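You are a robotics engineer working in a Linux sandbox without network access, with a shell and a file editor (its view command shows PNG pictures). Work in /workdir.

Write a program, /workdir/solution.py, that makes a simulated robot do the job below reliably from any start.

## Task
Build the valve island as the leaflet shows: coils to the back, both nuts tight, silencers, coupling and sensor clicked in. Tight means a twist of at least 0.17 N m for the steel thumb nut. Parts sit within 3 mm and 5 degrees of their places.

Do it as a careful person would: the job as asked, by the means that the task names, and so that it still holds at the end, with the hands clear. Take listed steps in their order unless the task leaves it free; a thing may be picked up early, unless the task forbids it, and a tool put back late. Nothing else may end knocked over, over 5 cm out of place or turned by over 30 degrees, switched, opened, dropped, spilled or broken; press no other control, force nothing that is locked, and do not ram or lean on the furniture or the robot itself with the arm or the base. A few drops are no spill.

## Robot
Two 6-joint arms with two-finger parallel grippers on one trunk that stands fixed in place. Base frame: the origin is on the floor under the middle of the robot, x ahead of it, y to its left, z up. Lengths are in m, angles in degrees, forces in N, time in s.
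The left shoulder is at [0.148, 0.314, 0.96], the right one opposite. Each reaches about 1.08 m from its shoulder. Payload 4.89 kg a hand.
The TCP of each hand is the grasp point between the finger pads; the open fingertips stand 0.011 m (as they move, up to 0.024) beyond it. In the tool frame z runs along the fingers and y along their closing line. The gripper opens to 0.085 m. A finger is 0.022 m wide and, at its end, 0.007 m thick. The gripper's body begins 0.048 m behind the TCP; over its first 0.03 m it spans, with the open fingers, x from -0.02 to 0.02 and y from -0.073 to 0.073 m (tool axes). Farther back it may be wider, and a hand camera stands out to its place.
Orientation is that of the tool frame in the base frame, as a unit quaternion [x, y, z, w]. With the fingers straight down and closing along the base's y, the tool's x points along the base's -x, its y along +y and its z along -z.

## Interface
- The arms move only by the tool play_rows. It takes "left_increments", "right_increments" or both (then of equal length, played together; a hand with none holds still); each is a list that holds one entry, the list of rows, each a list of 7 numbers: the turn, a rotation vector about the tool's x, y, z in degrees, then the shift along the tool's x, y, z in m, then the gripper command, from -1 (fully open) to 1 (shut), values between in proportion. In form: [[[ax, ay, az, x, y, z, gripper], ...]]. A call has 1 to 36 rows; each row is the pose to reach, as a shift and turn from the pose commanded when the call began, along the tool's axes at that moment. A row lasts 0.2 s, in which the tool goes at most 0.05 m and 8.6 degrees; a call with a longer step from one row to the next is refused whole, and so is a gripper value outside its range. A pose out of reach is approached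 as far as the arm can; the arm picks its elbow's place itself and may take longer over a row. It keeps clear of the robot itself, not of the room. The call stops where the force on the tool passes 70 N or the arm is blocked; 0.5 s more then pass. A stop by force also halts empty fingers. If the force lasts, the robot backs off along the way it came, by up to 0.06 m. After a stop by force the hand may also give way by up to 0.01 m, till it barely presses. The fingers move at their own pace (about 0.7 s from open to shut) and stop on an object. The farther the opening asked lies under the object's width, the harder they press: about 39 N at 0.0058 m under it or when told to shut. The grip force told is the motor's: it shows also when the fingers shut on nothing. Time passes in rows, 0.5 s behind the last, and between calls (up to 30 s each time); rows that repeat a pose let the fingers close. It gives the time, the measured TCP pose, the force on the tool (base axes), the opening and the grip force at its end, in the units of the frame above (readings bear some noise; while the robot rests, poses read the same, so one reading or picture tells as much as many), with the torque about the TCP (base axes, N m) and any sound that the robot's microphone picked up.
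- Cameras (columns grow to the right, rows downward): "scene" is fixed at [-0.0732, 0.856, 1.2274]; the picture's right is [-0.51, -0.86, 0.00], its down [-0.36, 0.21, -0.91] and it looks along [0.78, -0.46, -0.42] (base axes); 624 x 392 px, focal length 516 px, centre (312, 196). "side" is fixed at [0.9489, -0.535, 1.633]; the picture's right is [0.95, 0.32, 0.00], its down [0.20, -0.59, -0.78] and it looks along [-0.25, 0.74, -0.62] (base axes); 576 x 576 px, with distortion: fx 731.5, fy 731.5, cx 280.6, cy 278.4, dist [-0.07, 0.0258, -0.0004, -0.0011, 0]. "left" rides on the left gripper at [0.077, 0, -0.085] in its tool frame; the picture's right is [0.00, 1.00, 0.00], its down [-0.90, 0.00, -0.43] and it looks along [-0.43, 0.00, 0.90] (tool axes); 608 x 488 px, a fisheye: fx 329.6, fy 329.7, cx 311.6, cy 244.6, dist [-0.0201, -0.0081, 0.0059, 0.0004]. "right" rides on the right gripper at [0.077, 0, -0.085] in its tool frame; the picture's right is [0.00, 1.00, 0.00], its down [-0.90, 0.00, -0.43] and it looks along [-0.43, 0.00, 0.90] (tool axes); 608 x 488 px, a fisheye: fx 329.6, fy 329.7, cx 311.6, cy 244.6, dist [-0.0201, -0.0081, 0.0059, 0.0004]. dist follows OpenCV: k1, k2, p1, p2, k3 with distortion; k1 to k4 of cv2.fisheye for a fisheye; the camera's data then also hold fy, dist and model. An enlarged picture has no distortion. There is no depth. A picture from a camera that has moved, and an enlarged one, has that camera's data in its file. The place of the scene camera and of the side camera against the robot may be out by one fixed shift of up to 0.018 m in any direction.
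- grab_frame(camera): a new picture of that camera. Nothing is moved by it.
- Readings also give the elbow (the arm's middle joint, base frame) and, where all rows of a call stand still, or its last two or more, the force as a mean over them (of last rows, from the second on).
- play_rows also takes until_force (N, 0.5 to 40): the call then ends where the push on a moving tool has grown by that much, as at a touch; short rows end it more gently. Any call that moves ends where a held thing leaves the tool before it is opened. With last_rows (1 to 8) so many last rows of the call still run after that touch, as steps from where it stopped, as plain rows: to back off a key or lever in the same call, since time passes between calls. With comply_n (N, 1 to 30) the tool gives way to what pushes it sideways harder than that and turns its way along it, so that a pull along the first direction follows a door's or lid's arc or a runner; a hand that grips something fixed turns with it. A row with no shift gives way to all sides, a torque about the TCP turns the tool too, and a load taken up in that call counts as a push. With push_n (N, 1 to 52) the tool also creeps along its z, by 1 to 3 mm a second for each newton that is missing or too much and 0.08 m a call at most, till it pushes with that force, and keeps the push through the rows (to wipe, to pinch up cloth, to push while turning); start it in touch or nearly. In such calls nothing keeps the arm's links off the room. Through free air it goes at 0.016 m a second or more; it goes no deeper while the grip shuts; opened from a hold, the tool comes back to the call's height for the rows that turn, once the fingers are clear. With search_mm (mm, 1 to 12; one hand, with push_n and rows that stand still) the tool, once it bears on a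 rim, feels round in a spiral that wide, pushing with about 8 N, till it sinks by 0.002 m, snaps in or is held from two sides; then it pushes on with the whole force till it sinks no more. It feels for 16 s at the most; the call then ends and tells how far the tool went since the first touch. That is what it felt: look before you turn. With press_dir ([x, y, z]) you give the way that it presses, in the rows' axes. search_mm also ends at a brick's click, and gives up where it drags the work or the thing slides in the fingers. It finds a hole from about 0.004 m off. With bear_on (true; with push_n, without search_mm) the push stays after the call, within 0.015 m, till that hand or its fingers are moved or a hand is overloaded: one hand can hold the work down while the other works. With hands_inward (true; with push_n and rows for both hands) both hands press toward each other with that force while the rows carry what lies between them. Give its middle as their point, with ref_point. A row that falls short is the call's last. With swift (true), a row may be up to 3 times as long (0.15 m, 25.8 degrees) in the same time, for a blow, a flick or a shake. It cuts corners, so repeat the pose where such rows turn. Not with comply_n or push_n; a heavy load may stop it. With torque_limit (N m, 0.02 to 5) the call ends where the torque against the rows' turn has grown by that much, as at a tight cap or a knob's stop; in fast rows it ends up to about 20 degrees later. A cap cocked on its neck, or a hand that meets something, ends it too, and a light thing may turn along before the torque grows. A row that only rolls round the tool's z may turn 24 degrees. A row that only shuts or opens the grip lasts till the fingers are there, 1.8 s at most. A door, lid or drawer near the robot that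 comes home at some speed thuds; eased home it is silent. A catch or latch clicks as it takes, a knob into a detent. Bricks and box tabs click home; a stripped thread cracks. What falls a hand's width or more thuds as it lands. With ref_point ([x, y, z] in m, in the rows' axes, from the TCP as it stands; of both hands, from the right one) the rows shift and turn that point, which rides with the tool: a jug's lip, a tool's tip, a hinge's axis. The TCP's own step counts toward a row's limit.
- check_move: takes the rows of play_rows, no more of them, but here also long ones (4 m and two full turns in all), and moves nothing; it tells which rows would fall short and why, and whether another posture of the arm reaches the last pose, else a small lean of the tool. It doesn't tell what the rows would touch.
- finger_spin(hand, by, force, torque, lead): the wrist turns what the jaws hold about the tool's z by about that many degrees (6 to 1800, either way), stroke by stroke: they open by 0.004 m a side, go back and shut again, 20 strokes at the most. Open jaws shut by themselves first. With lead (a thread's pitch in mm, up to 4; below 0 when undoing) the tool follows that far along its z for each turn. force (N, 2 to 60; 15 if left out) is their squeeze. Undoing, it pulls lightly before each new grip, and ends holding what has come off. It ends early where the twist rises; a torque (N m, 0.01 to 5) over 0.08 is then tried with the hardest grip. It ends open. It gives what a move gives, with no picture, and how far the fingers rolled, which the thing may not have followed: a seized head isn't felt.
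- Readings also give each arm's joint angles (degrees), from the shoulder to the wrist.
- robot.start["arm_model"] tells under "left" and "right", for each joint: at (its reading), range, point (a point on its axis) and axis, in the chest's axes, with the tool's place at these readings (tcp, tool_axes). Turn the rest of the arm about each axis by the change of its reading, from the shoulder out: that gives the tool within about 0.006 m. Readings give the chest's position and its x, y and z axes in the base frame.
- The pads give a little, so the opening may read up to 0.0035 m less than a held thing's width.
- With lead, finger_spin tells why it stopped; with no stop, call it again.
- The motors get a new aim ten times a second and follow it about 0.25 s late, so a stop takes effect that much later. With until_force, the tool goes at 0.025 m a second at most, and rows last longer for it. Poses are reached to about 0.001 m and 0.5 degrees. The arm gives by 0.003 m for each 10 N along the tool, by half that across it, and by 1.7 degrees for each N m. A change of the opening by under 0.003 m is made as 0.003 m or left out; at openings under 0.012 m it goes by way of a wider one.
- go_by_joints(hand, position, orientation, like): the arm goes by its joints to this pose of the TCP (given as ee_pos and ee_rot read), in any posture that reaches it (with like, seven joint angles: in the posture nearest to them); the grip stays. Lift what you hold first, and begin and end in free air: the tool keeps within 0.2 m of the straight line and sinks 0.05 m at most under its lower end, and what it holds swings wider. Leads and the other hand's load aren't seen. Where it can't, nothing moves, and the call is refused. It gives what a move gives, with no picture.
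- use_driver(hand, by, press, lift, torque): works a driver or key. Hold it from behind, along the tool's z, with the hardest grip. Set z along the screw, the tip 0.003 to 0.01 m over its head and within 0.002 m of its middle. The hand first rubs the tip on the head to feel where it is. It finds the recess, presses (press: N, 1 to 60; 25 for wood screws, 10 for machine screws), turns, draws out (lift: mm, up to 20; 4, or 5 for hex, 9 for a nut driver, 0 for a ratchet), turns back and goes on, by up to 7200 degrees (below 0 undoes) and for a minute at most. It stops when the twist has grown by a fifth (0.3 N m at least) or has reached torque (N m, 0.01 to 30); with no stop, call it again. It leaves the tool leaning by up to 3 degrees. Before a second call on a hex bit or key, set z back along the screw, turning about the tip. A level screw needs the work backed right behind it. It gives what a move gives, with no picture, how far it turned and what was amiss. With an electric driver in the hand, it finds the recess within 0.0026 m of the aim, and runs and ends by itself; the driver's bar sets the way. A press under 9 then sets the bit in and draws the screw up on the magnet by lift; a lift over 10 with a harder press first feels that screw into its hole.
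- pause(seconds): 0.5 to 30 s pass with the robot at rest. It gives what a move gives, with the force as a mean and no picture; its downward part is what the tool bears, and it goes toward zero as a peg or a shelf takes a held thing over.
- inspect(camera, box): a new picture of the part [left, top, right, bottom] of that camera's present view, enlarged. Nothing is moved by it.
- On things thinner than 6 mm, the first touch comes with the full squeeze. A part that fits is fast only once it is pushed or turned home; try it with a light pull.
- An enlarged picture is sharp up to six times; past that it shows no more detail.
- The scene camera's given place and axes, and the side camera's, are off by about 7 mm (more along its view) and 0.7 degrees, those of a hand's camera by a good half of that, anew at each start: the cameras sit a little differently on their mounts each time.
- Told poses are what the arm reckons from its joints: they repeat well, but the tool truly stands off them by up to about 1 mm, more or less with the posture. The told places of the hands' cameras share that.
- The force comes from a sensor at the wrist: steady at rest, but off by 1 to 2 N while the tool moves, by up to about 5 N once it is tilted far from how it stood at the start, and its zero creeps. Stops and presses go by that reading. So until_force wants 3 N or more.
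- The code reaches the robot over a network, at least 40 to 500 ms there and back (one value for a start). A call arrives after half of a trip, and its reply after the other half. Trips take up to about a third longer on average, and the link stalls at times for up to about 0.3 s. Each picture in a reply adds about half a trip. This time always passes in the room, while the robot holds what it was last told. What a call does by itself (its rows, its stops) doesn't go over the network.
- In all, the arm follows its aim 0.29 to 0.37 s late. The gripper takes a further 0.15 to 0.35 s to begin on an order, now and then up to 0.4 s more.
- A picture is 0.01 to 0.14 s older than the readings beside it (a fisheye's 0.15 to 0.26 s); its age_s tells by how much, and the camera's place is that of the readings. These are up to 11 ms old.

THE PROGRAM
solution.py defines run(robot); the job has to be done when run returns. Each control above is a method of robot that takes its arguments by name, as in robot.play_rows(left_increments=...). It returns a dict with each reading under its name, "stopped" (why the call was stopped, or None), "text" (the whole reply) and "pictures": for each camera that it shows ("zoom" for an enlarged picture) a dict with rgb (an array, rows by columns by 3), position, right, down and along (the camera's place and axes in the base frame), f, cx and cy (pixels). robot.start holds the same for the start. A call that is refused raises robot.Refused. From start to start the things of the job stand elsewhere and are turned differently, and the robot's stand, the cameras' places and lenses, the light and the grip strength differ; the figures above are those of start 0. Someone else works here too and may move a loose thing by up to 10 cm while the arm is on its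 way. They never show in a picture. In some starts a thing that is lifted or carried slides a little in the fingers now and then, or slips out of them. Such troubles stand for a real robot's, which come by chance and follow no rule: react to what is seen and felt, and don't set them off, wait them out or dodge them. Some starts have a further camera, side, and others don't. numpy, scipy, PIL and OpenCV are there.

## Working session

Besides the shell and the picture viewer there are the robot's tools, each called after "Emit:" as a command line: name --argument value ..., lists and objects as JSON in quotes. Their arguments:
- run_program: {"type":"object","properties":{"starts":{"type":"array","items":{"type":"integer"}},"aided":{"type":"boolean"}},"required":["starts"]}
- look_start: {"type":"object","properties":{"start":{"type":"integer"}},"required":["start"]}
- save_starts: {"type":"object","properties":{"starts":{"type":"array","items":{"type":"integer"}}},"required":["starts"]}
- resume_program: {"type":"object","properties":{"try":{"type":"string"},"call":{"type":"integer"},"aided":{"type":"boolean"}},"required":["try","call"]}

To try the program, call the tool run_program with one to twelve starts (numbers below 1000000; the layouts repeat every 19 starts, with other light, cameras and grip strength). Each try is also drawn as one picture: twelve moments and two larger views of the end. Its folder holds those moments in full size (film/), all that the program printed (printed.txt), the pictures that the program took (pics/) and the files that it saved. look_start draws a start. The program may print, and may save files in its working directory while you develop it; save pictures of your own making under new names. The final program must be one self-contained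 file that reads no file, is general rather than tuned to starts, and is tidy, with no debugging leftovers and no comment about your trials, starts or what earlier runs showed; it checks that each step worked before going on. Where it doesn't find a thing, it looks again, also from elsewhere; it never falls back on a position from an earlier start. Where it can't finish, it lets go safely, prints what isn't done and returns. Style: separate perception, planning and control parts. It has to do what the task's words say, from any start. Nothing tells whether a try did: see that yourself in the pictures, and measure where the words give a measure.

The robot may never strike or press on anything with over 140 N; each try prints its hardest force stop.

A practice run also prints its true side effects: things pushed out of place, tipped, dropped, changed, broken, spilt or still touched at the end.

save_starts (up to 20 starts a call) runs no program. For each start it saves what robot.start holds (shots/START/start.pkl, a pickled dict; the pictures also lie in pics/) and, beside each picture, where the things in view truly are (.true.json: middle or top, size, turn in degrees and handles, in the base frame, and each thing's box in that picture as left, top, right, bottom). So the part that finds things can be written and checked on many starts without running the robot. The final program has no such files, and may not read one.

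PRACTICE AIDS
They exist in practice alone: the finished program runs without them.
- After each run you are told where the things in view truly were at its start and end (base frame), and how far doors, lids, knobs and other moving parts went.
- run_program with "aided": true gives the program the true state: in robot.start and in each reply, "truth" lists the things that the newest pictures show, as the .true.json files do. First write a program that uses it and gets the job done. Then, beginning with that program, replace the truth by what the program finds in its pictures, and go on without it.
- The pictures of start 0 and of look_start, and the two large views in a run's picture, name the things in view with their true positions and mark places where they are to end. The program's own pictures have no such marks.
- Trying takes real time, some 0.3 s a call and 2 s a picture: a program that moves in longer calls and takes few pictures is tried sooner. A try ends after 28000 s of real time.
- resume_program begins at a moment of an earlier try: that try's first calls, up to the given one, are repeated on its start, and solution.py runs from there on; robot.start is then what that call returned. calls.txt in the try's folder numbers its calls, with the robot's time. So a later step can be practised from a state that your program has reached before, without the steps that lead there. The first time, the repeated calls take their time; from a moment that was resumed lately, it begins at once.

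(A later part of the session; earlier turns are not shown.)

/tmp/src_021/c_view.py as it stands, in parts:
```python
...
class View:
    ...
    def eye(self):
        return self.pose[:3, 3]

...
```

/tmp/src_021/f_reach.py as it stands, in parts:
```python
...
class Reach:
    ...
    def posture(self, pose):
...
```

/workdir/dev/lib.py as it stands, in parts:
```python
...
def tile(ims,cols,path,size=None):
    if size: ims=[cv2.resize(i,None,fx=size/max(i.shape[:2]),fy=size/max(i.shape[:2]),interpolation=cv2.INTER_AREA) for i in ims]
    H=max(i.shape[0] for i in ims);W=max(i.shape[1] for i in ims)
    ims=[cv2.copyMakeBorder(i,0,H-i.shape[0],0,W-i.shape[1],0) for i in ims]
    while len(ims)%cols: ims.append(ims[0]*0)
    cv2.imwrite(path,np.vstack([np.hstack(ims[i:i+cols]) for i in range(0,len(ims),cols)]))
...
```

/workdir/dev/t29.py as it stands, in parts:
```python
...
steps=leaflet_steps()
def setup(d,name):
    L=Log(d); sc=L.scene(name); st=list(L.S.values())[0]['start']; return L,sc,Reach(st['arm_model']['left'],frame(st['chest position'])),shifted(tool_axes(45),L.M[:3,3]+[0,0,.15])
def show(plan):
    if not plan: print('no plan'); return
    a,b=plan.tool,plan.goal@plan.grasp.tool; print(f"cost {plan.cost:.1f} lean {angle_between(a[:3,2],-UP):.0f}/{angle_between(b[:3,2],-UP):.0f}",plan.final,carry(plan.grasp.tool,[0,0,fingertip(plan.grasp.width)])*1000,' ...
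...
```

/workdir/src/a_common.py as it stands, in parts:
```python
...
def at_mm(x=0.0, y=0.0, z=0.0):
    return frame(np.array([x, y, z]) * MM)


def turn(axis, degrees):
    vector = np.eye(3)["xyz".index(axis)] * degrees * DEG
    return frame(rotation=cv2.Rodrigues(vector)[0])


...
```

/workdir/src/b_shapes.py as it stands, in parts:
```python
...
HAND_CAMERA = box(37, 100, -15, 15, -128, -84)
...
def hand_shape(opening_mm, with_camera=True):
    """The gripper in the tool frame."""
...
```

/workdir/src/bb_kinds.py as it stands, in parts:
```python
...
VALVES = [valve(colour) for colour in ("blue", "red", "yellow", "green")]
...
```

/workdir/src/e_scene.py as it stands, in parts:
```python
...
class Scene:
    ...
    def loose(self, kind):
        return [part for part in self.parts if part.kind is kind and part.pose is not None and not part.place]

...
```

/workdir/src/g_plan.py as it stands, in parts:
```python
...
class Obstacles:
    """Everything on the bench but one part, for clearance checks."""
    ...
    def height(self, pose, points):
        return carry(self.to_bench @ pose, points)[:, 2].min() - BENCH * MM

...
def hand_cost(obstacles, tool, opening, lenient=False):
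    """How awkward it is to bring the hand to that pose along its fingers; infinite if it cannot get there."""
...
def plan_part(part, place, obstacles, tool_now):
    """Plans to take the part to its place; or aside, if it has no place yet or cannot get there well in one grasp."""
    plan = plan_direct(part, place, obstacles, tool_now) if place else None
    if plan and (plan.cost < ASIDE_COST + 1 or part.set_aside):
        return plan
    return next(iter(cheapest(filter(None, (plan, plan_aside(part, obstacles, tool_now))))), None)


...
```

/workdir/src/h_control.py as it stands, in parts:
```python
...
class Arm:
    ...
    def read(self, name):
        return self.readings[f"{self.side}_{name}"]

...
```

Emit:
run_program --starts '[7601,7604,7606,7608,7610,7614,7615,7616]'

```text
start 7601: the program ran to its end; ended at 2287 s after 715 calls; force stops 0; side effects: none; picture: runs/026_start7601/film.png
truly, at the start (base frame, m): valve gasket middle [0.483, 0.503, 0.722], turned -60.0 degrees; blue valve middle [0.724, 0.318, 0.74], turned 43.0 degrees; valve gasket middle [0.559, 0.447, 0.736], turned -29.0 degrees; red valve middle [0.439, 0.577, 0.74], turned -133.0 degrees; valve gasket middle [0.59, 0.404, 0.736], turned -45.0 degrees; yellow valve middle [0.996, 0.454, 0.74], turned -140.0 degrees; valve gasket middle [0.666, 0.357, 0.722], turned -37.0 degrees; green valve middle [0.582, 0.854, 0.74], turned -39.0 degrees; hold down bar middle [0.742, 0.571, 0.725], turned -50.0 degrees; steel thumb nut middle [0.793, 0.244, 0.728], turned -161.0 degrees; steel thumb nut middle [0.812, 0.3, 0.728], turned 41.0 degrees; exhaust silencer middle [0.784, 0.33, 0.741], turned 104.0 degrees; exhaust silencer middle [0.934, 0.331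, 0.741], turned -123.0 degrees; supply coupling middle [0.435, 0.668, 0.739], turned -122.0 degrees; pressure sensor middle [0.503, 0.633, 0.742], turned 18.0 degrees; clamp arm middle [0.308, 0.725, 0.727], turned -45.0 degrees
truly, at the end (base frame, m): valve gasket middle [0.732, 0.46, 0.756], turned -45.0 degrees; blue valve middle [0.643, 0.562, 0.778], turned -45.0 degrees; valve gasket middle [0.637, 0.556, 0.756], turned -45.0 degrees; red valve middle [0.675, 0.53, 0.778], turned -45.0 degrees; valve gasket middle [0.669, 0.524, 0.756], turned -45.0 degrees; yellow valve middle [0.707, 0.498, 0.778], turned -45.0 degrees; valve gasket middle [0.701, 0.492, 0.756], turned -45.0 degrees; green valve middle [0.738, 0.467, 0.778], turned -45.0 degrees; hold down bar middle [0.684, 0.508, 0.797], turned 135.0 degrees; steel thumb nut middle [0.608, 0.584, 0.809], turned 41.0 degrees; steel thumb nut middle [0.761, 0.431, 0.81], turned 168.0 degrees; exhaust silencer middle [0.77, 0.391, 0.763], turned -165.0 degrees; exhaust silencer middle [0.801, 0.422, 0.763], turned -164.0 degrees; supply coupling middle [0.568, 0.593, 0.761], turned 70.0 degrees; pressure sensor middle [0.599, 0.624, 0.764], turned 79.0 degrees; leaflet middle [0.825, 0.687, 0.863], turned -47.0 degrees
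making room: the hold-down bar slipped out of the fingers
making room: hook
blue valve: stopped in row 5 (left hand): the held thing left the tool; the commanded pose is now the measured one
green valve: stopped in row 20 (left hand): the held thing left the tool; the commanded pose is now the measured one
front silencer: hook
left nut: hook
right nut: hook
right nut: stopped in row 5 (left hand): the held thing left the tool; the commanded pose is now the measured one

start 7604: the program ran to its end; ended at 2017 s after 649 calls; force stops 0; side effects: none; picture: runs/026_start7604/film.png
truly, at the start (base frame, m): valve gasket middle [0.447, 0.437, 0.725], turned -47.0 degrees; blue valve middle [0.716, 0.245, 0.74], turned -80.0 degrees; valve gasket middle [0.482, 0.369, 0.736], turned -52.0 degrees; red valve middle [0.38, 0.579, 0.74], turned -67.0 degrees; valve gasket middle [0.524, 0.338, 0.736], turned -49.0 degrees; yellow valve middle [0.634, 0.157, 0.74], turned 47.0 degrees; valve gasket middle [0.557, 0.253, 0.722], turned -58.0 degrees; green valve middle [0.359, 0.681, 0.74], turned -27.0 degrees; hold down bar middle [0.706, 0.518, 0.725], turned -46.0 degrees; steel thumb nut middle [0.816, 0.221, 0.728], turned 123.0 degrees; steel thumb nut middle [0.639, 0.519, 0.728], turned 88.0 degrees; exhaust silencer middle [0.59, 0.532, 0.749], turned 50.0 degrees; exhaust silencer middle [0.619, 0.322, 0.741], turned 128.0 degrees; supply coupling middle [0.395, 0.462, 0.739], turned -104.0 degrees; pressure sensor middle [0.427, 0.51, 0.742], turned 56.0 degrees; clamp arm middle [0.237, 0.654, 0.727], turned -45.0 degrees
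truly, at the end (base frame, m): valve gasket middle [0.662, 0.389, 0.756], turned 135.0 degrees; blue valve middle [0.572, 0.491, 0.778], turned -45.0 degrees; valve gasket middle [0.598, 0.453, 0.756], turned -45.0 degrees; red valve middle [0.605, 0.46, 0.778], turned -44.0 degrees; valve gasket middle [0.566, 0.485, 0.756], turned -45.0 degrees; yellow valve middle [0.636, 0.428, 0.778], turned -45.0 degrees; valve gasket middle [0.63, 0.422, 0.756], turned -45.0 degrees; green valve middle [0.668, 0.396, 0.778], turned -45.0 degrees; hold down bar middle [0.614, 0.437, 0.797], turned -45.0 degrees; steel thumb nut middle [0.537, 0.513, 0.81], turned 90.0 degrees; steel thumb nut middle [0.69, 0.361, 0.81], turned -8.0 degrees; exhaust silencer middle [0.73, 0.351, 0.763], turned -163.0 degrees; exhaust silencer middle [0.699, 0.32, 0.763], turned -45.0 degrees; supply coupling middle [0.497, 0.523, 0.761], turned -113.0 degrees; pressure sensor middle [0.528, 0.554, 0.764], turned 13.0 degrees; leaflet middle [0.79, 0.58, 0.863], turned -44.0 degrees
gasket 4: hook
making room: hook
yellow valve: hook
green valve: hook
front silencer: hook
sensor: hook
left nut: hook

start 7606: the program ran to its end; ended at 1945 s after 560 calls; force stops 0; side effects: none; picture: runs/026_start7606/film.png
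truly, at the start (base frame, m): valve gasket middle [0.503, 0.467, 0.735], turned -48.0 degrees; blue valve middle [0.803, 0.313, 0.74], turned 168.0 degrees; valve gasket middle [0.537, 0.424, 0.735], turned -47.0 degrees; red valve middle [0.493, 0.626, 0.74], turned -15.0 degrees; valve gasket middle [0.601, 0.416, 0.736], turned -44.0 degrees; yellow valve middle [0.689, 0.31, 0.74], turned 69.0 degrees; valve gasket middle [0.626, 0.368, 0.736], turned -45.0 degrees; green valve middle [0.383, 0.565, 0.74], turned 56.0 degrees; hold down bar middle [0.708, 0.623, 0.725], turned -44.0 degrees; steel thumb nut middle [0.703, 0.382, 0.728], turned 24.0 degrees; steel thumb nut middle [0.791, 0.196, 0.728], turned -179.0 degrees; exhaust silencer middle [0.879, 0.378, 0.741], turned 165.0 degrees; exhaust silencer middle [0.909, 0.313, 0.741], turned 29.0 degrees; supply coupling middle [0.48, 0.724, 0.73], turned 129.0 degrees; pressure sensor middle [0.442, 0.509, 0.742], turned -81.0 degrees
truly, at the end (base frame, m): valve gasket middle [0.732, 0.46, 0.756], turned -45.0 degrees; blue valve middle [0.643, 0.562, 0.778], turned -44.0 degrees; valve gasket middle [0.7, 0.492, 0.756], turned -45.0 degrees; red valve middle [0.675, 0.53, 0.778], turned -45.0 degrees; valve gasket middle [0.669, 0.524, 0.756], turned -45.0 degrees; yellow valve middle [0.708, 0.499, 0.778], turned -45.0 degrees; valve gasket middle [0.637, 0.555, 0.756], turned -45.0 degrees; green valve middle [0.74, 0.467, 0.778], turned -45.0 degrees; hold down bar middle [0.683, 0.508, 0.797], turned -45.0 degrees; steel thumb nut middle [0.761, 0.431, 0.81], turned -173.0 degrees; steel thumb nut middle [0.608, 0.584, 0.809], turned -58.0 degrees; exhaust silencer middle [0.801, 0.422,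 0.763], turned 75.0 degrees; exhaust silencer middle [0.77, 0.391, 0.763], turned 16.0 degrees; supply coupling middle [0.568, 0.593, 0.761], turned -170.0 degrees; pressure sensor middle [0.599, 0.624, 0.764], turned 15.0 degrees; leaflet middle [0.849, 0.669, 0.863], turned -44.0 degrees
gasket 3: hook
gasket 4: hook
green valve: hook
coupling: the coupling does not go in
left nut: hook
right nut: hook

start 7608: the program ran to its end; ended at 1705 s after 562 calls; force stops 0; side effects: none; picture: runs/026_start7608/film.png
truly, at the start (base frame, m): valve gasket middle [0.485, 0.473, 0.725], turned -47.0 degrees; blue valve middle [0.725, 0.293, 0.74], turned 115.0 degrees; valve gasket middle [0.553, 0.441, 0.736], turned -45.0 degrees; red valve middle [0.417, 0.562, 0.74], turned -140.0 degrees; valve gasket middle [0.57, 0.391, 0.734], turned -52.0 degrees; yellow valve middle [0.83, 0.339, 0.74], turned 34.0 degrees; valve gasket middle [0.655, 0.323, 0.722], turned -20.0 degrees; green valve middle [0.467, 0.744, 0.74], turned -140.0 degrees; hold down bar middle [0.568, 0.512, 0.725], turned -50.0 degrees; steel thumb nut middle [0.835, 0.246, 0.728], turned -63.0 degrees; steel thumb nut middle [0.935, 0.309, 0.728], turned -79.0 degrees; exhaust silencer middle [0.985, 0.454, 0.741], turned -161.0 degrees; exhaust silencer middle [0.788, 0.15, 0.741], turned -136.0 degrees; supply coupling middle [0.555, 0.665, 0.739], turned -23.0 degrees; pressure sensor middle [0.404, 0.647, 0.742], turned -36.0 degrees; piston sensor middle [0.356, 0.879, 0.756], turned -45.0 degrees
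truly, at the end (base frame, m): valve gasket middle [0.732, 0.46, 0.756], turned -45.0 degrees; blue valve middle [0.644, 0.562, 0.778], turned -45.0 degrees; valve gasket middle [0.669, 0.523, 0.756], turned -45.0 degrees; red valve middle [0.675, 0.53, 0.778], turned -45.0 degrees; valve gasket middle [0.701, 0.492, 0.756], turned -45.0 degrees; yellow valve middle [0.707, 0.499, 0.778], turned -45.0 degrees; valve gasket middle [0.637, 0.555, 0.756], turned -45.0 degrees; green valve middle [0.739, 0.466, 0.778], turned -45.0 degrees; hold down bar middle [0.685, 0.508, 0.797], turned 135.0 degrees; steel thumb nut middle [0.608, 0.584, 0.81], turned 4.0 degrees; steel thumb nut middle [0.761, 0.431, 0.81], turned 10.0 degrees; exhaust silencer middle [0.77, 0.391, 0.763], turned 134.0 degrees; exhaust silencer middle [0.801, 0.422, 0.763], turned -166.0 degrees; supply coupling middle [0.568, 0.593, 0.761], turned -51.0 degrees; pressure sensor middle [0.599, 0.624, 0.764], turned -104.0 degrees; leaflet middle [0.822, 0.65, 0.863], turned -44.0 degrees
blue valve: hook
red valve: the red valve is not where it was seen
front silencer: hook
sensor: hook

start 7610: the program ran to its end; ended at 971 s after 353 calls; force stops 0; side effects: none; picture: runs/026_start7610/film.png
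truly, at the start (base frame, m): valve gasket middle [0.51, 0.505, 0.725], turned -54.0 degrees; blue valve middle [0.682, 0.329, 0.74], turned 161.0 degrees; valve gasket middle [0.542, 0.462, 0.725], turned -41.0 degrees; red valve middle [0.436, 0.617, 0.74], turned 167.0 degrees; valve gasket middle [0.59, 0.405, 0.736], turned -45.0 degrees; yellow valve middle [0.84, 0.368, 0.74], turned -141.0 degrees; valve gasket middle [0.625, 0.368, 0.736], turned -50.0 degrees; green valve middle [0.337, 0.656, 0.74], turned -85.0 degrees; hold down bar middle [0.724, 0.597, 0.725], turned -38.0 degrees; steel thumb nut middle [0.82, 0.323, 0.728], turned 52.0 degrees; steel thumb nut middle [0.974, 0.324, 0.728], turned 22.0 degrees; exhaust silencer middle [0.852, 0.217, 0.741], turned -49.0 degrees; exhaust silencer middle [0.866, 0.291, 0.741], turned -139.0 degrees; supply coupling middle [0.421, 0.501, 0.739], turned -35.0 degrees; pressure sensor middle [0.461, 0.55, 0.742], turned 92.0 degrees; clamp arm middle [0.308, 0.725, 0.727], turned -45.0 degrees
truly, at the end (base frame, m): valve gasket middle [0.732, 0.46, 0.756], turned 135.0 degrees; blue valve middle [0.714, 0.282, 0.731], turned -162.0 degrees; valve gasket middle [0.701, 0.492, 0.756], turned -45.0 degrees; red valve middle [0.436, 0.617, 0.74], turned 167.0 degrees; valve gasket middle [0.669, 0.524, 0.756], turned -45.0 degrees; yellow valve middle [0.84, 0.368, 0.74], turned -141.0 degrees; valve gasket middle [0.637, 0.556, 0.756], turned 135.0 degrees; green valve middle [0.337, 0.656, 0.74], turned -85.0 degrees; hold down bar middle [0.472, 0.777, 0.725], turned 45.0 degrees; steel thumb nut middle [0.82, 0.323, 0.728], turned 52.0 degrees; steel thumb nut middle [0.974, 0.324, 0.728],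 turned 22.0 degrees; exhaust silencer middle [0.852, 0.217, 0.741], turned -49.0 degrees; exhaust silencer middle [0.866, 0.291, 0.741], turned -139.0 degrees; supply coupling middle [0.421, 0.501, 0.739], turned -35.0 degrees; pressure sensor middle [0.461, 0.55, 0.742], turned 92.0 degrees
gasket 1: hook
gasket 1: stopped in row 5 (left hand): the held thing left the tool; the commanded pose is now the measured one
gasket 1: hook
gasket 3: the fingers did not close on the gasket as planned
blue valve: hook
blue valve: the blue valve is not where it was seen
blue valve: the blue valve has slid too far in the fingers
blue valve: the blue valve has slid too far in the fingers
blue valve: the blue valve has slid too far in the fingers
blue valve: the blue valve has slid too far in the fingers
blue valve: the blue valve has slid too far in the fingers
Stopped: the blue valve could not be built in.
Not done: blue valve, red valve, yellow valve, green valve, back silencer, front silencer, sensor, coupling, hold-down bar, left nut, right nut, tightening the nuts

start 7614: the program ran to its end; ended at 1688 s after 574 calls; force stops 0; side effects: none; picture: runs/026_start7614/film.png
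truly, at the start (base frame, m): valve gasket middle [0.468, 0.509, 0.722], turned -56.0 degrees; blue valve middle [0.858, 0.21, 0.74], turned -20.0 degrees; valve gasket middle [0.547, 0.438, 0.736], turned -36.0 degrees; red valve middle [0.381, 0.563, 0.74], turned -50.0 degrees; valve gasket middle [0.591, 0.405, 0.736], turned -42.0 degrees; yellow valve middle [0.79, 0.276, 0.74], turned 127.0 degrees; valve gasket middle [0.625, 0.366, 0.736], turned -45.0 degrees; green valve middle [0.451, 0.757, 0.74], turned -39.0 degrees; hold down bar middle [0.729, 0.561, 0.725], turned 136.0 degrees; steel thumb nut middle [0.696, 0.371, 0.728], turned -108.0 degrees; steel thumb nut middle [0.585, 0.313, 0.728], turned 157.0 degrees; exhaust silencer middle [0.677, 0.288, 0.741], turned -137.0 degrees; exhaust silencer middle [0.637, 0.301, 0.741], turned 71.0 degrees; supply coupling middle [0.501, 0.613, 0.739], turned 35.0 degrees; pressure sensor middle [0.559, 0.661, 0.742], turned -115.0 degrees; clamp arm middle [0.308, 0.725, 0.727], turned -45.0 degrees
truly, at the end (base frame, m): valve gasket middle [0.668, 0.524, 0.756], turned -45.0 degrees; blue valve middle [0.643, 0.562, 0.778], turned -45.0 degrees; valve gasket middle [0.637, 0.556, 0.756], turned -45.0 degrees; red valve middle [0.675, 0.531, 0.778], turned -45.0 degrees; valve gasket middle [0.732, 0.46, 0.756], turned -45.0 degrees; yellow valve middle [0.707, 0.498, 0.778], turned -45.0 degrees; valve gasket middle [0.7, 0.492, 0.756], turned -45.0 degrees; green valve middle [0.739, 0.467, 0.778], turned -45.0 degrees; hold down bar middle [0.684, 0.508, 0.797], turned -45.0 degrees; steel thumb nut middle [0.761, 0.431, 0.81], turned -131.0 degrees; steel thumb nut middle [0.608, 0.584,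 0.81], turned -126.0 degrees; exhaust silencer middle [0.77, 0.391, 0.763], turned -103.0 degrees; exhaust silencer middle [0.801, 0.422, 0.763], turned 16.0 degrees; supply coupling middle [0.568, 0.593, 0.761], turned -39.0 degrees; pressure sensor middle [0.599, 0.624, 0.764], turned 73.0 degrees; leaflet middle [0.791, 0.687, 0.863], turned -47.0 degrees
gasket 1: hook
front silencer: hook
sensor: hook
right nut: hook

start 7615: the program ran to its end; ended at 1708 s after 550 calls; force stops 0; side effects: none; picture: runs/026_start7615/film.png
truly, at the start (base frame, m): valve gasket middle [0.488, 0.469, 0.731], turned -53.0 degrees; blue valve middle [0.608, 0.302, 0.74], turned -137.0 degrees; valve gasket middle [0.553, 0.441, 0.736], turned -45.0 degrees; red valve middle [0.369, 0.661, 0.74], turned -146.0 degrees; valve gasket middle [0.583, 0.398, 0.736], turned -44.0 degrees; yellow valve middle [0.721, 0.247, 0.74], turned -102.0 degrees; valve gasket middle [0.626, 0.368, 0.736], turned -45.0 degrees; green valve middle [0.461, 0.612, 0.74], turned -101.0 degrees; hold down bar middle [0.723, 0.593, 0.725], turned 125.0 degrees; steel thumb nut middle [0.839, 0.242, 0.728], turned 97.0 degrees; steel thumb nut middle [0.801, 0.322, 0.728], turned 172.0 degrees; exhaust silencer middle [0.695, 0.392, 0.741], turned -52.0 degrees; exhaust silencer middle [0.723, 0.327, 0.741], turned 13.0 degrees; supply coupling middle [0.451, 0.503, 0.739], turned -33.0 degrees; pressure sensor middle [0.564, 0.848, 0.742], turned -99.0 degrees
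truly, at the end (base frame, m): valve gasket middle [0.733, 0.46, 0.756], turned 135.0 degrees; blue valve middle [0.643, 0.562, 0.778], turned -45.0 degrees; valve gasket middle [0.669, 0.523, 0.756], turned -45.0 degrees; red valve middle [0.675, 0.53, 0.778], turned -45.0 degrees; valve gasket middle [0.637, 0.555, 0.756], turned -45.0 degrees; yellow valve middle [0.707, 0.498, 0.778], turned -45.0 degrees; valve gasket middle [0.701, 0.492, 0.756], turned -45.0 degrees; green valve middle [0.739, 0.467, 0.778], turned -45.0 degrees; hold down bar middle [0.686, 0.507, 0.797], turned 135.0 degrees; steel thumb nut middle [0.608, 0.584, 0.81], turned 5.0 degrees; steel thumb nut middle [0.761, 0.431, 0.81], turned -20.0 degrees; exhaust silencer middle [0.77, 0.391, 0.763], turned -166.0 degrees; exhaust silencer middle [0.801, 0.422, 0.763], turned 15.0 degrees; supply coupling middle [0.568, 0.593, 0.761], turned -105.0 degrees; pressure sensor middle [0.599, 0.624, 0.764], turned -42.0 degrees; leaflet middle [0.849, 0.656, 0.863], turned -48.0 degrees
blue valve: the fingers did not close on the blue valve as planned
back silencer: hook
back silencer: hook
coupling: hook
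left nut: hook

start 7616: the program ran to its end; ended at 2621 s after 811 calls; force stops 0; side effects: none; picture: runs/026_start7616/film.png
truly, at the start (base frame, m): valve gasket middle [0.49, 0.457, 0.732], turned -48.0 degrees; blue valve middle [0.865, 0.339, 0.74], turned -166.0 degrees; valve gasket middle [0.543, 0.435, 0.736], turned -51.0 degrees; red valve middle [0.497, 0.579, 0.74], turned -122.0 degrees; valve gasket middle [0.601, 0.414, 0.736], turned -43.0 degrees; yellow valve middle [0.71, 0.293, 0.74], turned 123.0 degrees; valve gasket middle [0.623, 0.364, 0.736], turned -41.0 degrees; green valve middle [0.473, 0.695, 0.74], turned 85.0 degrees; hold down bar middle [0.765, 0.562, 0.725], turned -41.0 degrees; steel thumb nut middle [0.71, 0.362, 0.728], turned -51.0 degrees; steel thumb nut middle [0.85, 0.263, 0.728], turned -180.0 degrees; exhaust silencer middle [1.05, 0.415, 0.741], turned -97.0 degrees; exhaust silencer middle [0.65, 0.301, 0.741], turned 162.0 degrees; supply coupling middle [0.599, 0.829, 0.739], turned -23.0 degrees; pressure sensor middle [0.582, 0.509, 0.742], turned -167.0 degrees; clamp arm middle [0.308, 0.725, 0.727], turned -45.0 degrees
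truly, at the end (base frame, m): valve gasket middle [0.668, 0.524, 0.756], turned -45.0 degrees; blue valve middle [0.643, 0.563, 0.778], turned -45.0 degrees; valve gasket middle [0.637, 0.555, 0.756], turned 135.0 degrees; red valve middle [0.675, 0.53, 0.778], turned -45.0 degrees; valve gasket middle [0.733, 0.46, 0.756], turned -45.0 degrees; yellow valve middle [0.707, 0.499, 0.778], turned -45.0 degrees; valve gasket middle [0.7, 0.492, 0.756], turned -45.0 degrees; green valve middle [0.738, 0.467, 0.778], turned -45.0 degrees; hold down bar middle [0.684, 0.508, 0.797], turned -45.0 degrees; steel thumb nut middle [0.761, 0.431, 0.81], turned 57.0 degrees; steel thumb nut middle [0.608, 0.584, 0.81], turned -109.0 degrees; exhaust silencer middle [0.77, 0.391, 0.763], turned -105.0 degrees; exhaust silencer middle [0.801, 0.422, 0.763], turned 135.0 degrees; supply coupling middle [0.568, 0.593, 0.761], turned -109.0 degrees; pressure sensor middle [0.599, 0.624, 0.764], turned -49.0 degrees; leaflet middle [0.867, 0.639, 0.863], turned -46.0 degrees
gasket 1: hook
gasket 3: the gasket is not where it was seen
gasket 4: the gasket 4 does not go in
making room: hook
making room: hook
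blue valve: hook
green valve: the green valve does not go in
sensor: the sensor is not where it was seen
sensor: hook
coupling: the coupling is not where it was seen
coupling: the fingers did not close on the coupling as planned
coupling: hook
coupling: the fingers did not close on the coupling as planned
left nut: hook
```

```bash
cd /workdir; grep -v "^   #\|^lock\|^top\|^pressed\|^final\|^spun" runs/026_start7610/dbg.txt | awk '/DROPPED blue/{f=1} f&&n++<26' | cut -c1-150; python3 - <<'EOF'
exec(open('/workdir/dev/lib.py').read())
fs=sorted(glob.glob('runs/026_start7610/k*.jpg'))[-6:]; print([f[-14:] for f in fs])
tile([cv2.imread(f) for f in fs],6,'/tmp/v.png',300)
EOF
```

```text
DROPPED blue valve [ 66.8 -93.2  22.3] yaw 149.7 tilt 10.6
TROUBLE hook 
recheck sensor 0.57 seen 1.8 (np.float64(0.004304357253489442), np.float64(5.388324416392793))
search blue valve True 0.76 [  97.2 -117.6  -23.3] yaw -10.2 tilt 90.0
close blue valve 0.33 s0.47 c0.51 [670.1 356.7 731.4] yaw -51.1 tilt 90.1 moved [-0.2   0.31  0.39] 
TROUBLE the blue valve is not where it was seen 
search blue valve True 0.78 [ 165.9 -168.5  -23.5] yaw -157.5 tilt 89.9
close blue valve 0.84 s0.84 c0.98 [683.3 271.4 731. ] yaw 157.8 tilt 89.6 moved [ 0.21 -0.42  0.28] 
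plan cost 16.6 w80 lean 45 [ 7.37  9.3  26.87] False
shut 81.3 35.2 [-0.2, 1.1, 0.3] [ 0.33  0.34 -0.12]
carry [53, 54, 53, 52, 51, 50, 52, 53, 53]
   still 0.88 slid 0.90
in hand 0.88 s0.88 c0.96 [-0.56 -0.03  0.69] [0.21 1.25 0.47]  base s1.00 seen 0.01
TROUBLE the blue valve has slid too far in the fingers 
carry [51, 51, 52, 52, 52, 51, 51, 50, 50, 50, 51, 51, 52, 52, 52, 52, 53, 51]
   still 0.77 slid 0.77
in hand 0.77 s0.77 c0.96 [-0.02  0.02  0.18] [-0.4  -0.17 -0.21]  base s0.00 seen 0.00
close blue valve 0.91 s0.91 c0.97 [734.  289.7 730.6] yaw -158.3 tilt 90.1 moved [-0.09 -0.57  0.11] 
plan cost 16.9 w80 lean 45 [ 7.37  9.3  26.87] False
shut 80.8 35.8 [-0.3, 0.8, -0.3] [0.68 0.14 0.33]
carry [51, 53, 52, 52, 52, 52, 51, 51, 50, 50, 50, 51, 51, 52, 52, 52, 51, 51]
   still 0.87 slid 0.87
in hand 0.87 s0.87 c0.96 [-0.07 -0.18 -0.25] [0.34 1.42 0.33]  base s0.00 seen 0.01
TROUBLE the blue valve has slid too far in the fingers 
carry [51, 51, 52, 52, 52, 51, 51, 50, 50, 50, 51, 51, 52, 52, 52, 52, 53, 51]
   still 0.80 slid 0.80
['k066_close.jpg', 'k067_close.jpg', '/k068_hand.jpg', '/k069_hand.jpg', '/k070_hand.jpg', '/k071_hand.jpg']
```

View /tmp/v.png

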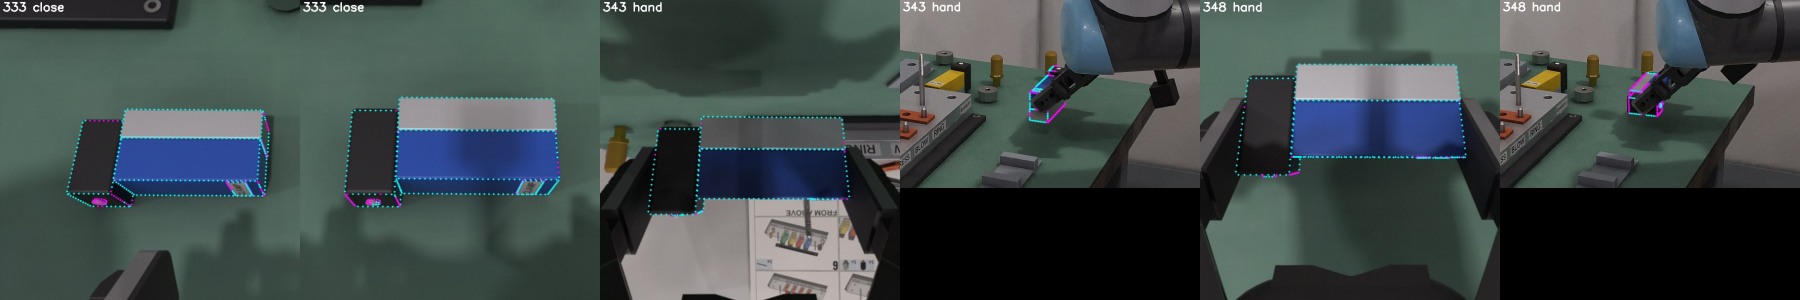

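```bash
cd /workdir && cat > dev/t42.py <<'EOF'
exec(open('/workdir/dev/t29.py').read().split('if __name__')[0])
L,sc,reach,now=setup('runs/026_start7610','blue valve'); part=sc.loose(VALVES[0])[0]
for r in (90,-90):
  part.pose=at_mm(734,289.7,730.6)@turn('z',-158.3)@turn('y',r); ob=Obstacles(sc,reach,part); p=plan_part(part,steps[4],ob,now); show(p)
  t=p.goal@p.grasp.tool
  for a in (0,1.5,-1.5,4,-4):
    u=t@turn('y',a); q=reach.posture(u); print(a,hand_cost(ob,u,.085,True),ob.height(u,HAND_CAMERA.corners)*1000,ob.height(u,hand_shape(85).corners)*1000,(ob.height(np.eye(4),q.links)-.07)*1000,q.roll,q.bend)
EOF
python3 dev/t42.py; for k in "7606 coupling" "7616 gasket.4" "7616 green.valve"; do set -- $k; echo "-- $k"; awk "/^== $2/{f=1} f&&/TROUBLE/{print;exit} f" runs/026_start$1/dbg.txt | grep -v "still\|^carry" | cut -c1-190 | head -14; done
```

```text
cost 16.5 lean 40/50 False [ 1.86  9.3  17.94] goal [ 150.7 -140.   -34. ] yaw -90.00 tilt 0.00
0 0.009912996671089745 108.31815735755674 10.70433955604927 79.41270509809897 23.613683803015533 64.10094973139822
1.5 0.0262444230690374 107.22808502958462 10.73816689233251 75.51975399797465 22.817212513136838 62.804336977238826
-1.5 0.010584653904893201 109.35179946780029 10.680981636839594 83.22106183019176 24.40054880838221 65.37516276228052
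4 inf 105.28794373292607 10.817744948258621 68.85078666561375 21.469000389632185 60.59113891642698
-4 0.011732996536028094 110.9472294795711 10.665357369445891 89.37327352218541 25.690096441072 67.45115956643669
cost 8.6 lean 10/10 False [-6.15 -4.92 16.9 ] goal [ 172.19 -119.03  -23.1 ] yaw 135.00 tilt 90.00
0 4.586018329299686e-07 116.65235609130993 15.099310694363572 146.61285596956967 0.16061243134424785 82.06941453002803
1.5 4.462900443204806e-07 117.19381102619401 14.868426986008577 145.6751805451855 0.15844183473132034 80.60422998969939
-1.5 4.7070010080636016e-07 116.04980299880464 15.338695629724612 147.42092530285458 0.16271718000984947 83.5075225449332
4 4.2538037329474035e-07 117.95947340897943 14.502939514871967 143.82616009070463 0.15468563604235896 78.1012991468442
-4 4.903013247734137e-07 114.91091461644618 15.756113945758418 148.47823018382803 0.16607061605986928 85.8446425892364
-- 7606 coupling
== coupling  call 330 t 941 cpu 235 rss 304
close coupling 0.88 s0.88 c1.00 [493.7 736.3 728.6] yaw -46.7 tilt 90.1 moved [ 1.26  0.59 -0.67] 
plan cost 5.7 w19 lean 40 [-7.76 13.45 36.81] True
shut 18.2 37.4 [0.0, -0.9, 1.8] [-1.81  0.69 -1.46]
in hand 0.73 s0.74 c1.00 [ 0.07 -0.02  0.08] [-0.01 -1.44 -0.02]  base s0.98 seen 0.14
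   #345 play_rows {'until_force': 6} -> r 5: TOUCH; the commanded pose now lies on the row's line, as far alon {}
down [-0.08  0.22 14.8 ] [0.6, -0.5, 0.4]
   #346 play_rows {'push_n': 10, 'search_mm': 3} -> r 8: it sank and bears again, or is held from two sides; the commanded {'the left tool went since the first touch': [-0.0031, 0.001, -0.00
searched [-3.68  1.42  8.6 ] [0.6, -0.1, 1.0]
in hand 0.74 s0.74 c1.00 [ 0.   -0.06  0.15] [0.02 0.44 0.05]  base s0.93 seen 0.15
   #353 play_rows {'until_force': 6} -> r 5: TOUCH; the commanded pose now lies on the row's line, as far alon {}
down [ 0.49  0.49 14.3 ] [0.6, 0.1, 0.7]
   #354 play_rows {'push_n': 10, 'search_mm': 3} ->  {'the left tool went since the first touch': [-0.0015, 0.0079, 0.0005]}
searched [-1.11  8.19 14.7 ] [-2.7, 1.9, 9.0]
-- 7616 gasket.4
== gasket 4  call 160 t 419 cpu 172 rss 330
close gasket 0.81 s0.81 c1.00 [605.8 411.5 730.7] yaw 148.6 tilt 38.0 moved [ 1.96 -0.31 -2.  ] 
plan cost 4.7 w62 lean 38 [ 4.    0.   18.95] True
shut 62.1 37.7 [-1.0, -0.9, -0.5] [0.55 0.31 0.3 ]
in hand 0.90 s0.90 c0.99 [-2.    0.09 -0.07] [-1.77  8.84  0.95]  base s1.00 seen 0.11
in hand 0.79 s0.79 c0.99 [-0.09 -0.02  0.06] [-0.12  0.1  -0.09]  base s1.00 seen 0.15
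   #178 play_rows {'until_force': 6} -> r 14: TOUCH; the commanded pose now lies on the row's line, as far alo {}
down [ 0.46 -0.38  4.02] [0.2, -1.1, 0.6]
   #179 play_rows {'push_n': 10, 'search_mm': 3} ->  {'the left tool went since the first touch': [0.0002, -0.0013, -0.0011]}
searched [ 0.56 -1.58  2.52] [-6.7, 8.1, 7.7]
   #180 play_rows {'until_force': 12} -> r 5: TOUCH; the commanded pose now lies on the row's line, as far alon {}
in hand 0.78 s0.78 c0.99 [-0.07 -0.02  0.11] [-0.11 -0.13 -0.07]  base s1.00 seen 0.16
   #186 play_rows {'until_force': 6} -> r 14: TOUCH; the commanded pose now lies on the row's line, as far alo {}
down [ 0.23 -0.22  3.79] [0.3, -1.3, 1.0]
-- 7616 green.valve
== green valve  call 380 t 1062 cpu 402 rss 330
close green valve 0.89 s0.89 c0.97 [375.1 621.4 719.1] yaw -0.4 tilt 0.4 moved [ 0.03 -0.   -0.05] 
plan cost 0.4 w21 lean 10 [ 0.    4.32 41.48] True
shut 22.1 37.5 [-0.1, -0.9, 0.4] [-0.45  0.36 -0.45]
in hand 0.08 s0.21 c0.26 [0.91 0.11 0.45] [-0.12  2.35  0.36]  base s1.00 seen 0.10
   #396 play_rows {'until_force': 6} -> r 2: TOUCH; the commanded pose now lies on the row's line, as far alon {}
down [ 0.61  0.93 14.87] [0.8, -1.0, 0.4]
   #397 play_rows {'push_n': 10, 'search_mm': 3} ->  {'the left tool went since the first touch': [0.0019, 0.002, 0.0001]}
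searched [ 1.81  2.53 15.17] [-6.0, -0.8, 6.4]
in hand 0.08 s0.21 c0.22 [ 1.9  -0.15  0.81] [ 0.08 -0.24 -0.01]  base s1.00 seen 0.06
   #404 play_rows {'until_force': 6} -> r 4: TOUCH; the commanded pose now lies on the row's line, as far alon {}
down [ 0.1  -0.24 14.83] [0.8, -0.7, 0.1]
   #405 play_rows {'push_n': 10, 'search_mm': 3} ->  {'the left tool went since the first touch': [0.0013, 0.0023, 0.0001]}
searched [ 1.5   2.26 14.83] [-4.5, -1.1, 5.6]
```

```bash
cd /workdir && wc -l src/*.py && cat src/f_reach.py
```

```text
    90 src/a_common.py
   260 src/b_shapes.py
   112 src/bb_kinds.py
   294 src/c_view.py
   318 src/d_find.py
   160 src/e_scene.py
    85 src/f_reach.py
   483 src/g_plan.py
   149 src/h_control.py
   580 src/i_job.py
  2531 total
# ======================================================================================
# Planning: reach and clearance
# ======================================================================================

def swing(axis, a, b):
    """The angle (degrees) from a to b about the axis."""
    return np.arctan2(axis @ np.cross(a, b), a @ b - (a @ axis) * (b @ axis)) / DEG


def wrapped(degrees):
    return (degrees + 180) % 360 - 180


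@dataclass
class Posture:
    roll: float         # the last joint's reading
    bend: float         # the elbow's angle away from the stretched arm
    links: np.ndarray   # points along the wrist and forearm


class Reach:
    """Inverse kinematics of one arm, for the posture family it starts in (elbow up)."""

    LINK_RADIUS = 0.06

    def __init__(self, model, chest):
        self.points = carry(chest, model["point"])
        self.axes = unit(np.array(model["axis"]) @ chest[:3, :3].T)
        tcp, tool_axes = carry(chest, model["tcp"]), np.array(model["tool_axes"]) @ chest[:3, :3].T
        base, shoulder, _, elbow, wrist, hinge, _ = self.points
        across = self.axes[1]
        self.tool_length = (tcp - hinge) @ tool_axes[2]
        centre = tcp - self.tool_length * tool_axes[2]
        self.sideways = (centre - base) @ across
        self.wrist_sideways = (wrist - centre) @ across
        self.wrist_length = (centre - wrist) @ unit(np.cross(across, -tool_axes[2]))
        self.upper, self.fore = np.linalg.norm(np.cross([elbow - shoulder, wrist - elbow], across), axis=1)
        self.roll_sense = np.sign(self.axes[6] @ tool_axes[2])
        roll = swing(tool_axes[2], np.cross(across, -tool_axes[2]), tool_axes[0])
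        self.roll_zero = model["at"][6] - self.roll_sense * roll
        self.roll_limit = min(np.abs(model["range"][6])) - 6

    def posture(self, pose):
        base, along = self.points[0], pose[:3, 2]
        centre = pose[:3, 3] - self.tool_length * along
        out = (centre - base) * [1, 1, 0]
        bearing = np.arctan2(out[1], out[0]) - np.arcsin(np.clip(self.sideways / np.linalg.norm(out), -1, 1))
        forward = np.array([np.cos(bearing), np.sin(bearing), 0])
        across = np.array([-forward[1], forward[0], 0])
        hinge = unit(np.cross(across, -along))
        corner = centre - self.wrist_length * hinge
        span = np.array([(corner - base) @ forward, corner[2] - base[2]])
        cosine = (span @ span - self.upper ** 2 - self.fore ** 2) / (2 * self.upper * self.fore)
        bend = np.arccos(np.clip(cosine, -1, 1))
        rise = np.arctan2(span[1], span[0])
        rise += np.arctan2(self.fore * np.sin(bend), self.upper + self.fore * np.cos(bend))
        elbow = base + self.upper * (np.cos(rise) * forward + np.sin(rise) * UP)
        wrist = corner + self.wrist_sideways * across
        links = [centre + 0.05 * along, centre - 0.02 * along, corner, (corner + wrist) / 2,
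                 *np.linspace(wrist, elbow, 6)]
        roll = wrapped(self.roll_zero + self.roll_sense * swing(along, hinge, pose[:3, 0]))
        return Posture(roll, bend / DEG, np.array(links))

    def allows(self, pose):
        posture = self.posture(pose)
        return 15 < posture.bend < 158 and abs(posture.roll) < self.roll_limit

    def between(self, a, b, share):
        """A pose on the straight way from a to b; the last joint turns the way that keeps it in its range."""
        first, last = self.posture(a).roll, self.posture(b).roll
        lean = np.cross(a[:3, 2], b[:3, 2])
        lean = unit(lean) * np.arctan2(np.linalg.norm(lean), a[:3, 2] @ b[:3, 2])
        pose = frame(a[:3, 3] + (b[:3, 3] - a[:3, 3]) * share, cv2.Rodrigues(lean * share)[0] @ a[:3, :3])
        return pose @ turn("z", self.roll_sense * (first + (last - first) * share - self.posture(pose).roll))


def tool_axes(facing, lean=0.0):
    """Fingers down with the camera looking towards the compass direction; lean tips the fingers that way."""
    return turn("z", facing) @ turn("y", 180 - lean)


def looking_at(point, distance, facing, lean, mount):
    """The tool pose that puts the point in the middle of the hand camera's picture."""
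    axes = tool_axes(facing, lean)
    return shifted(axes, point - carry(axes @ mount, [0, 0, distance]))
```

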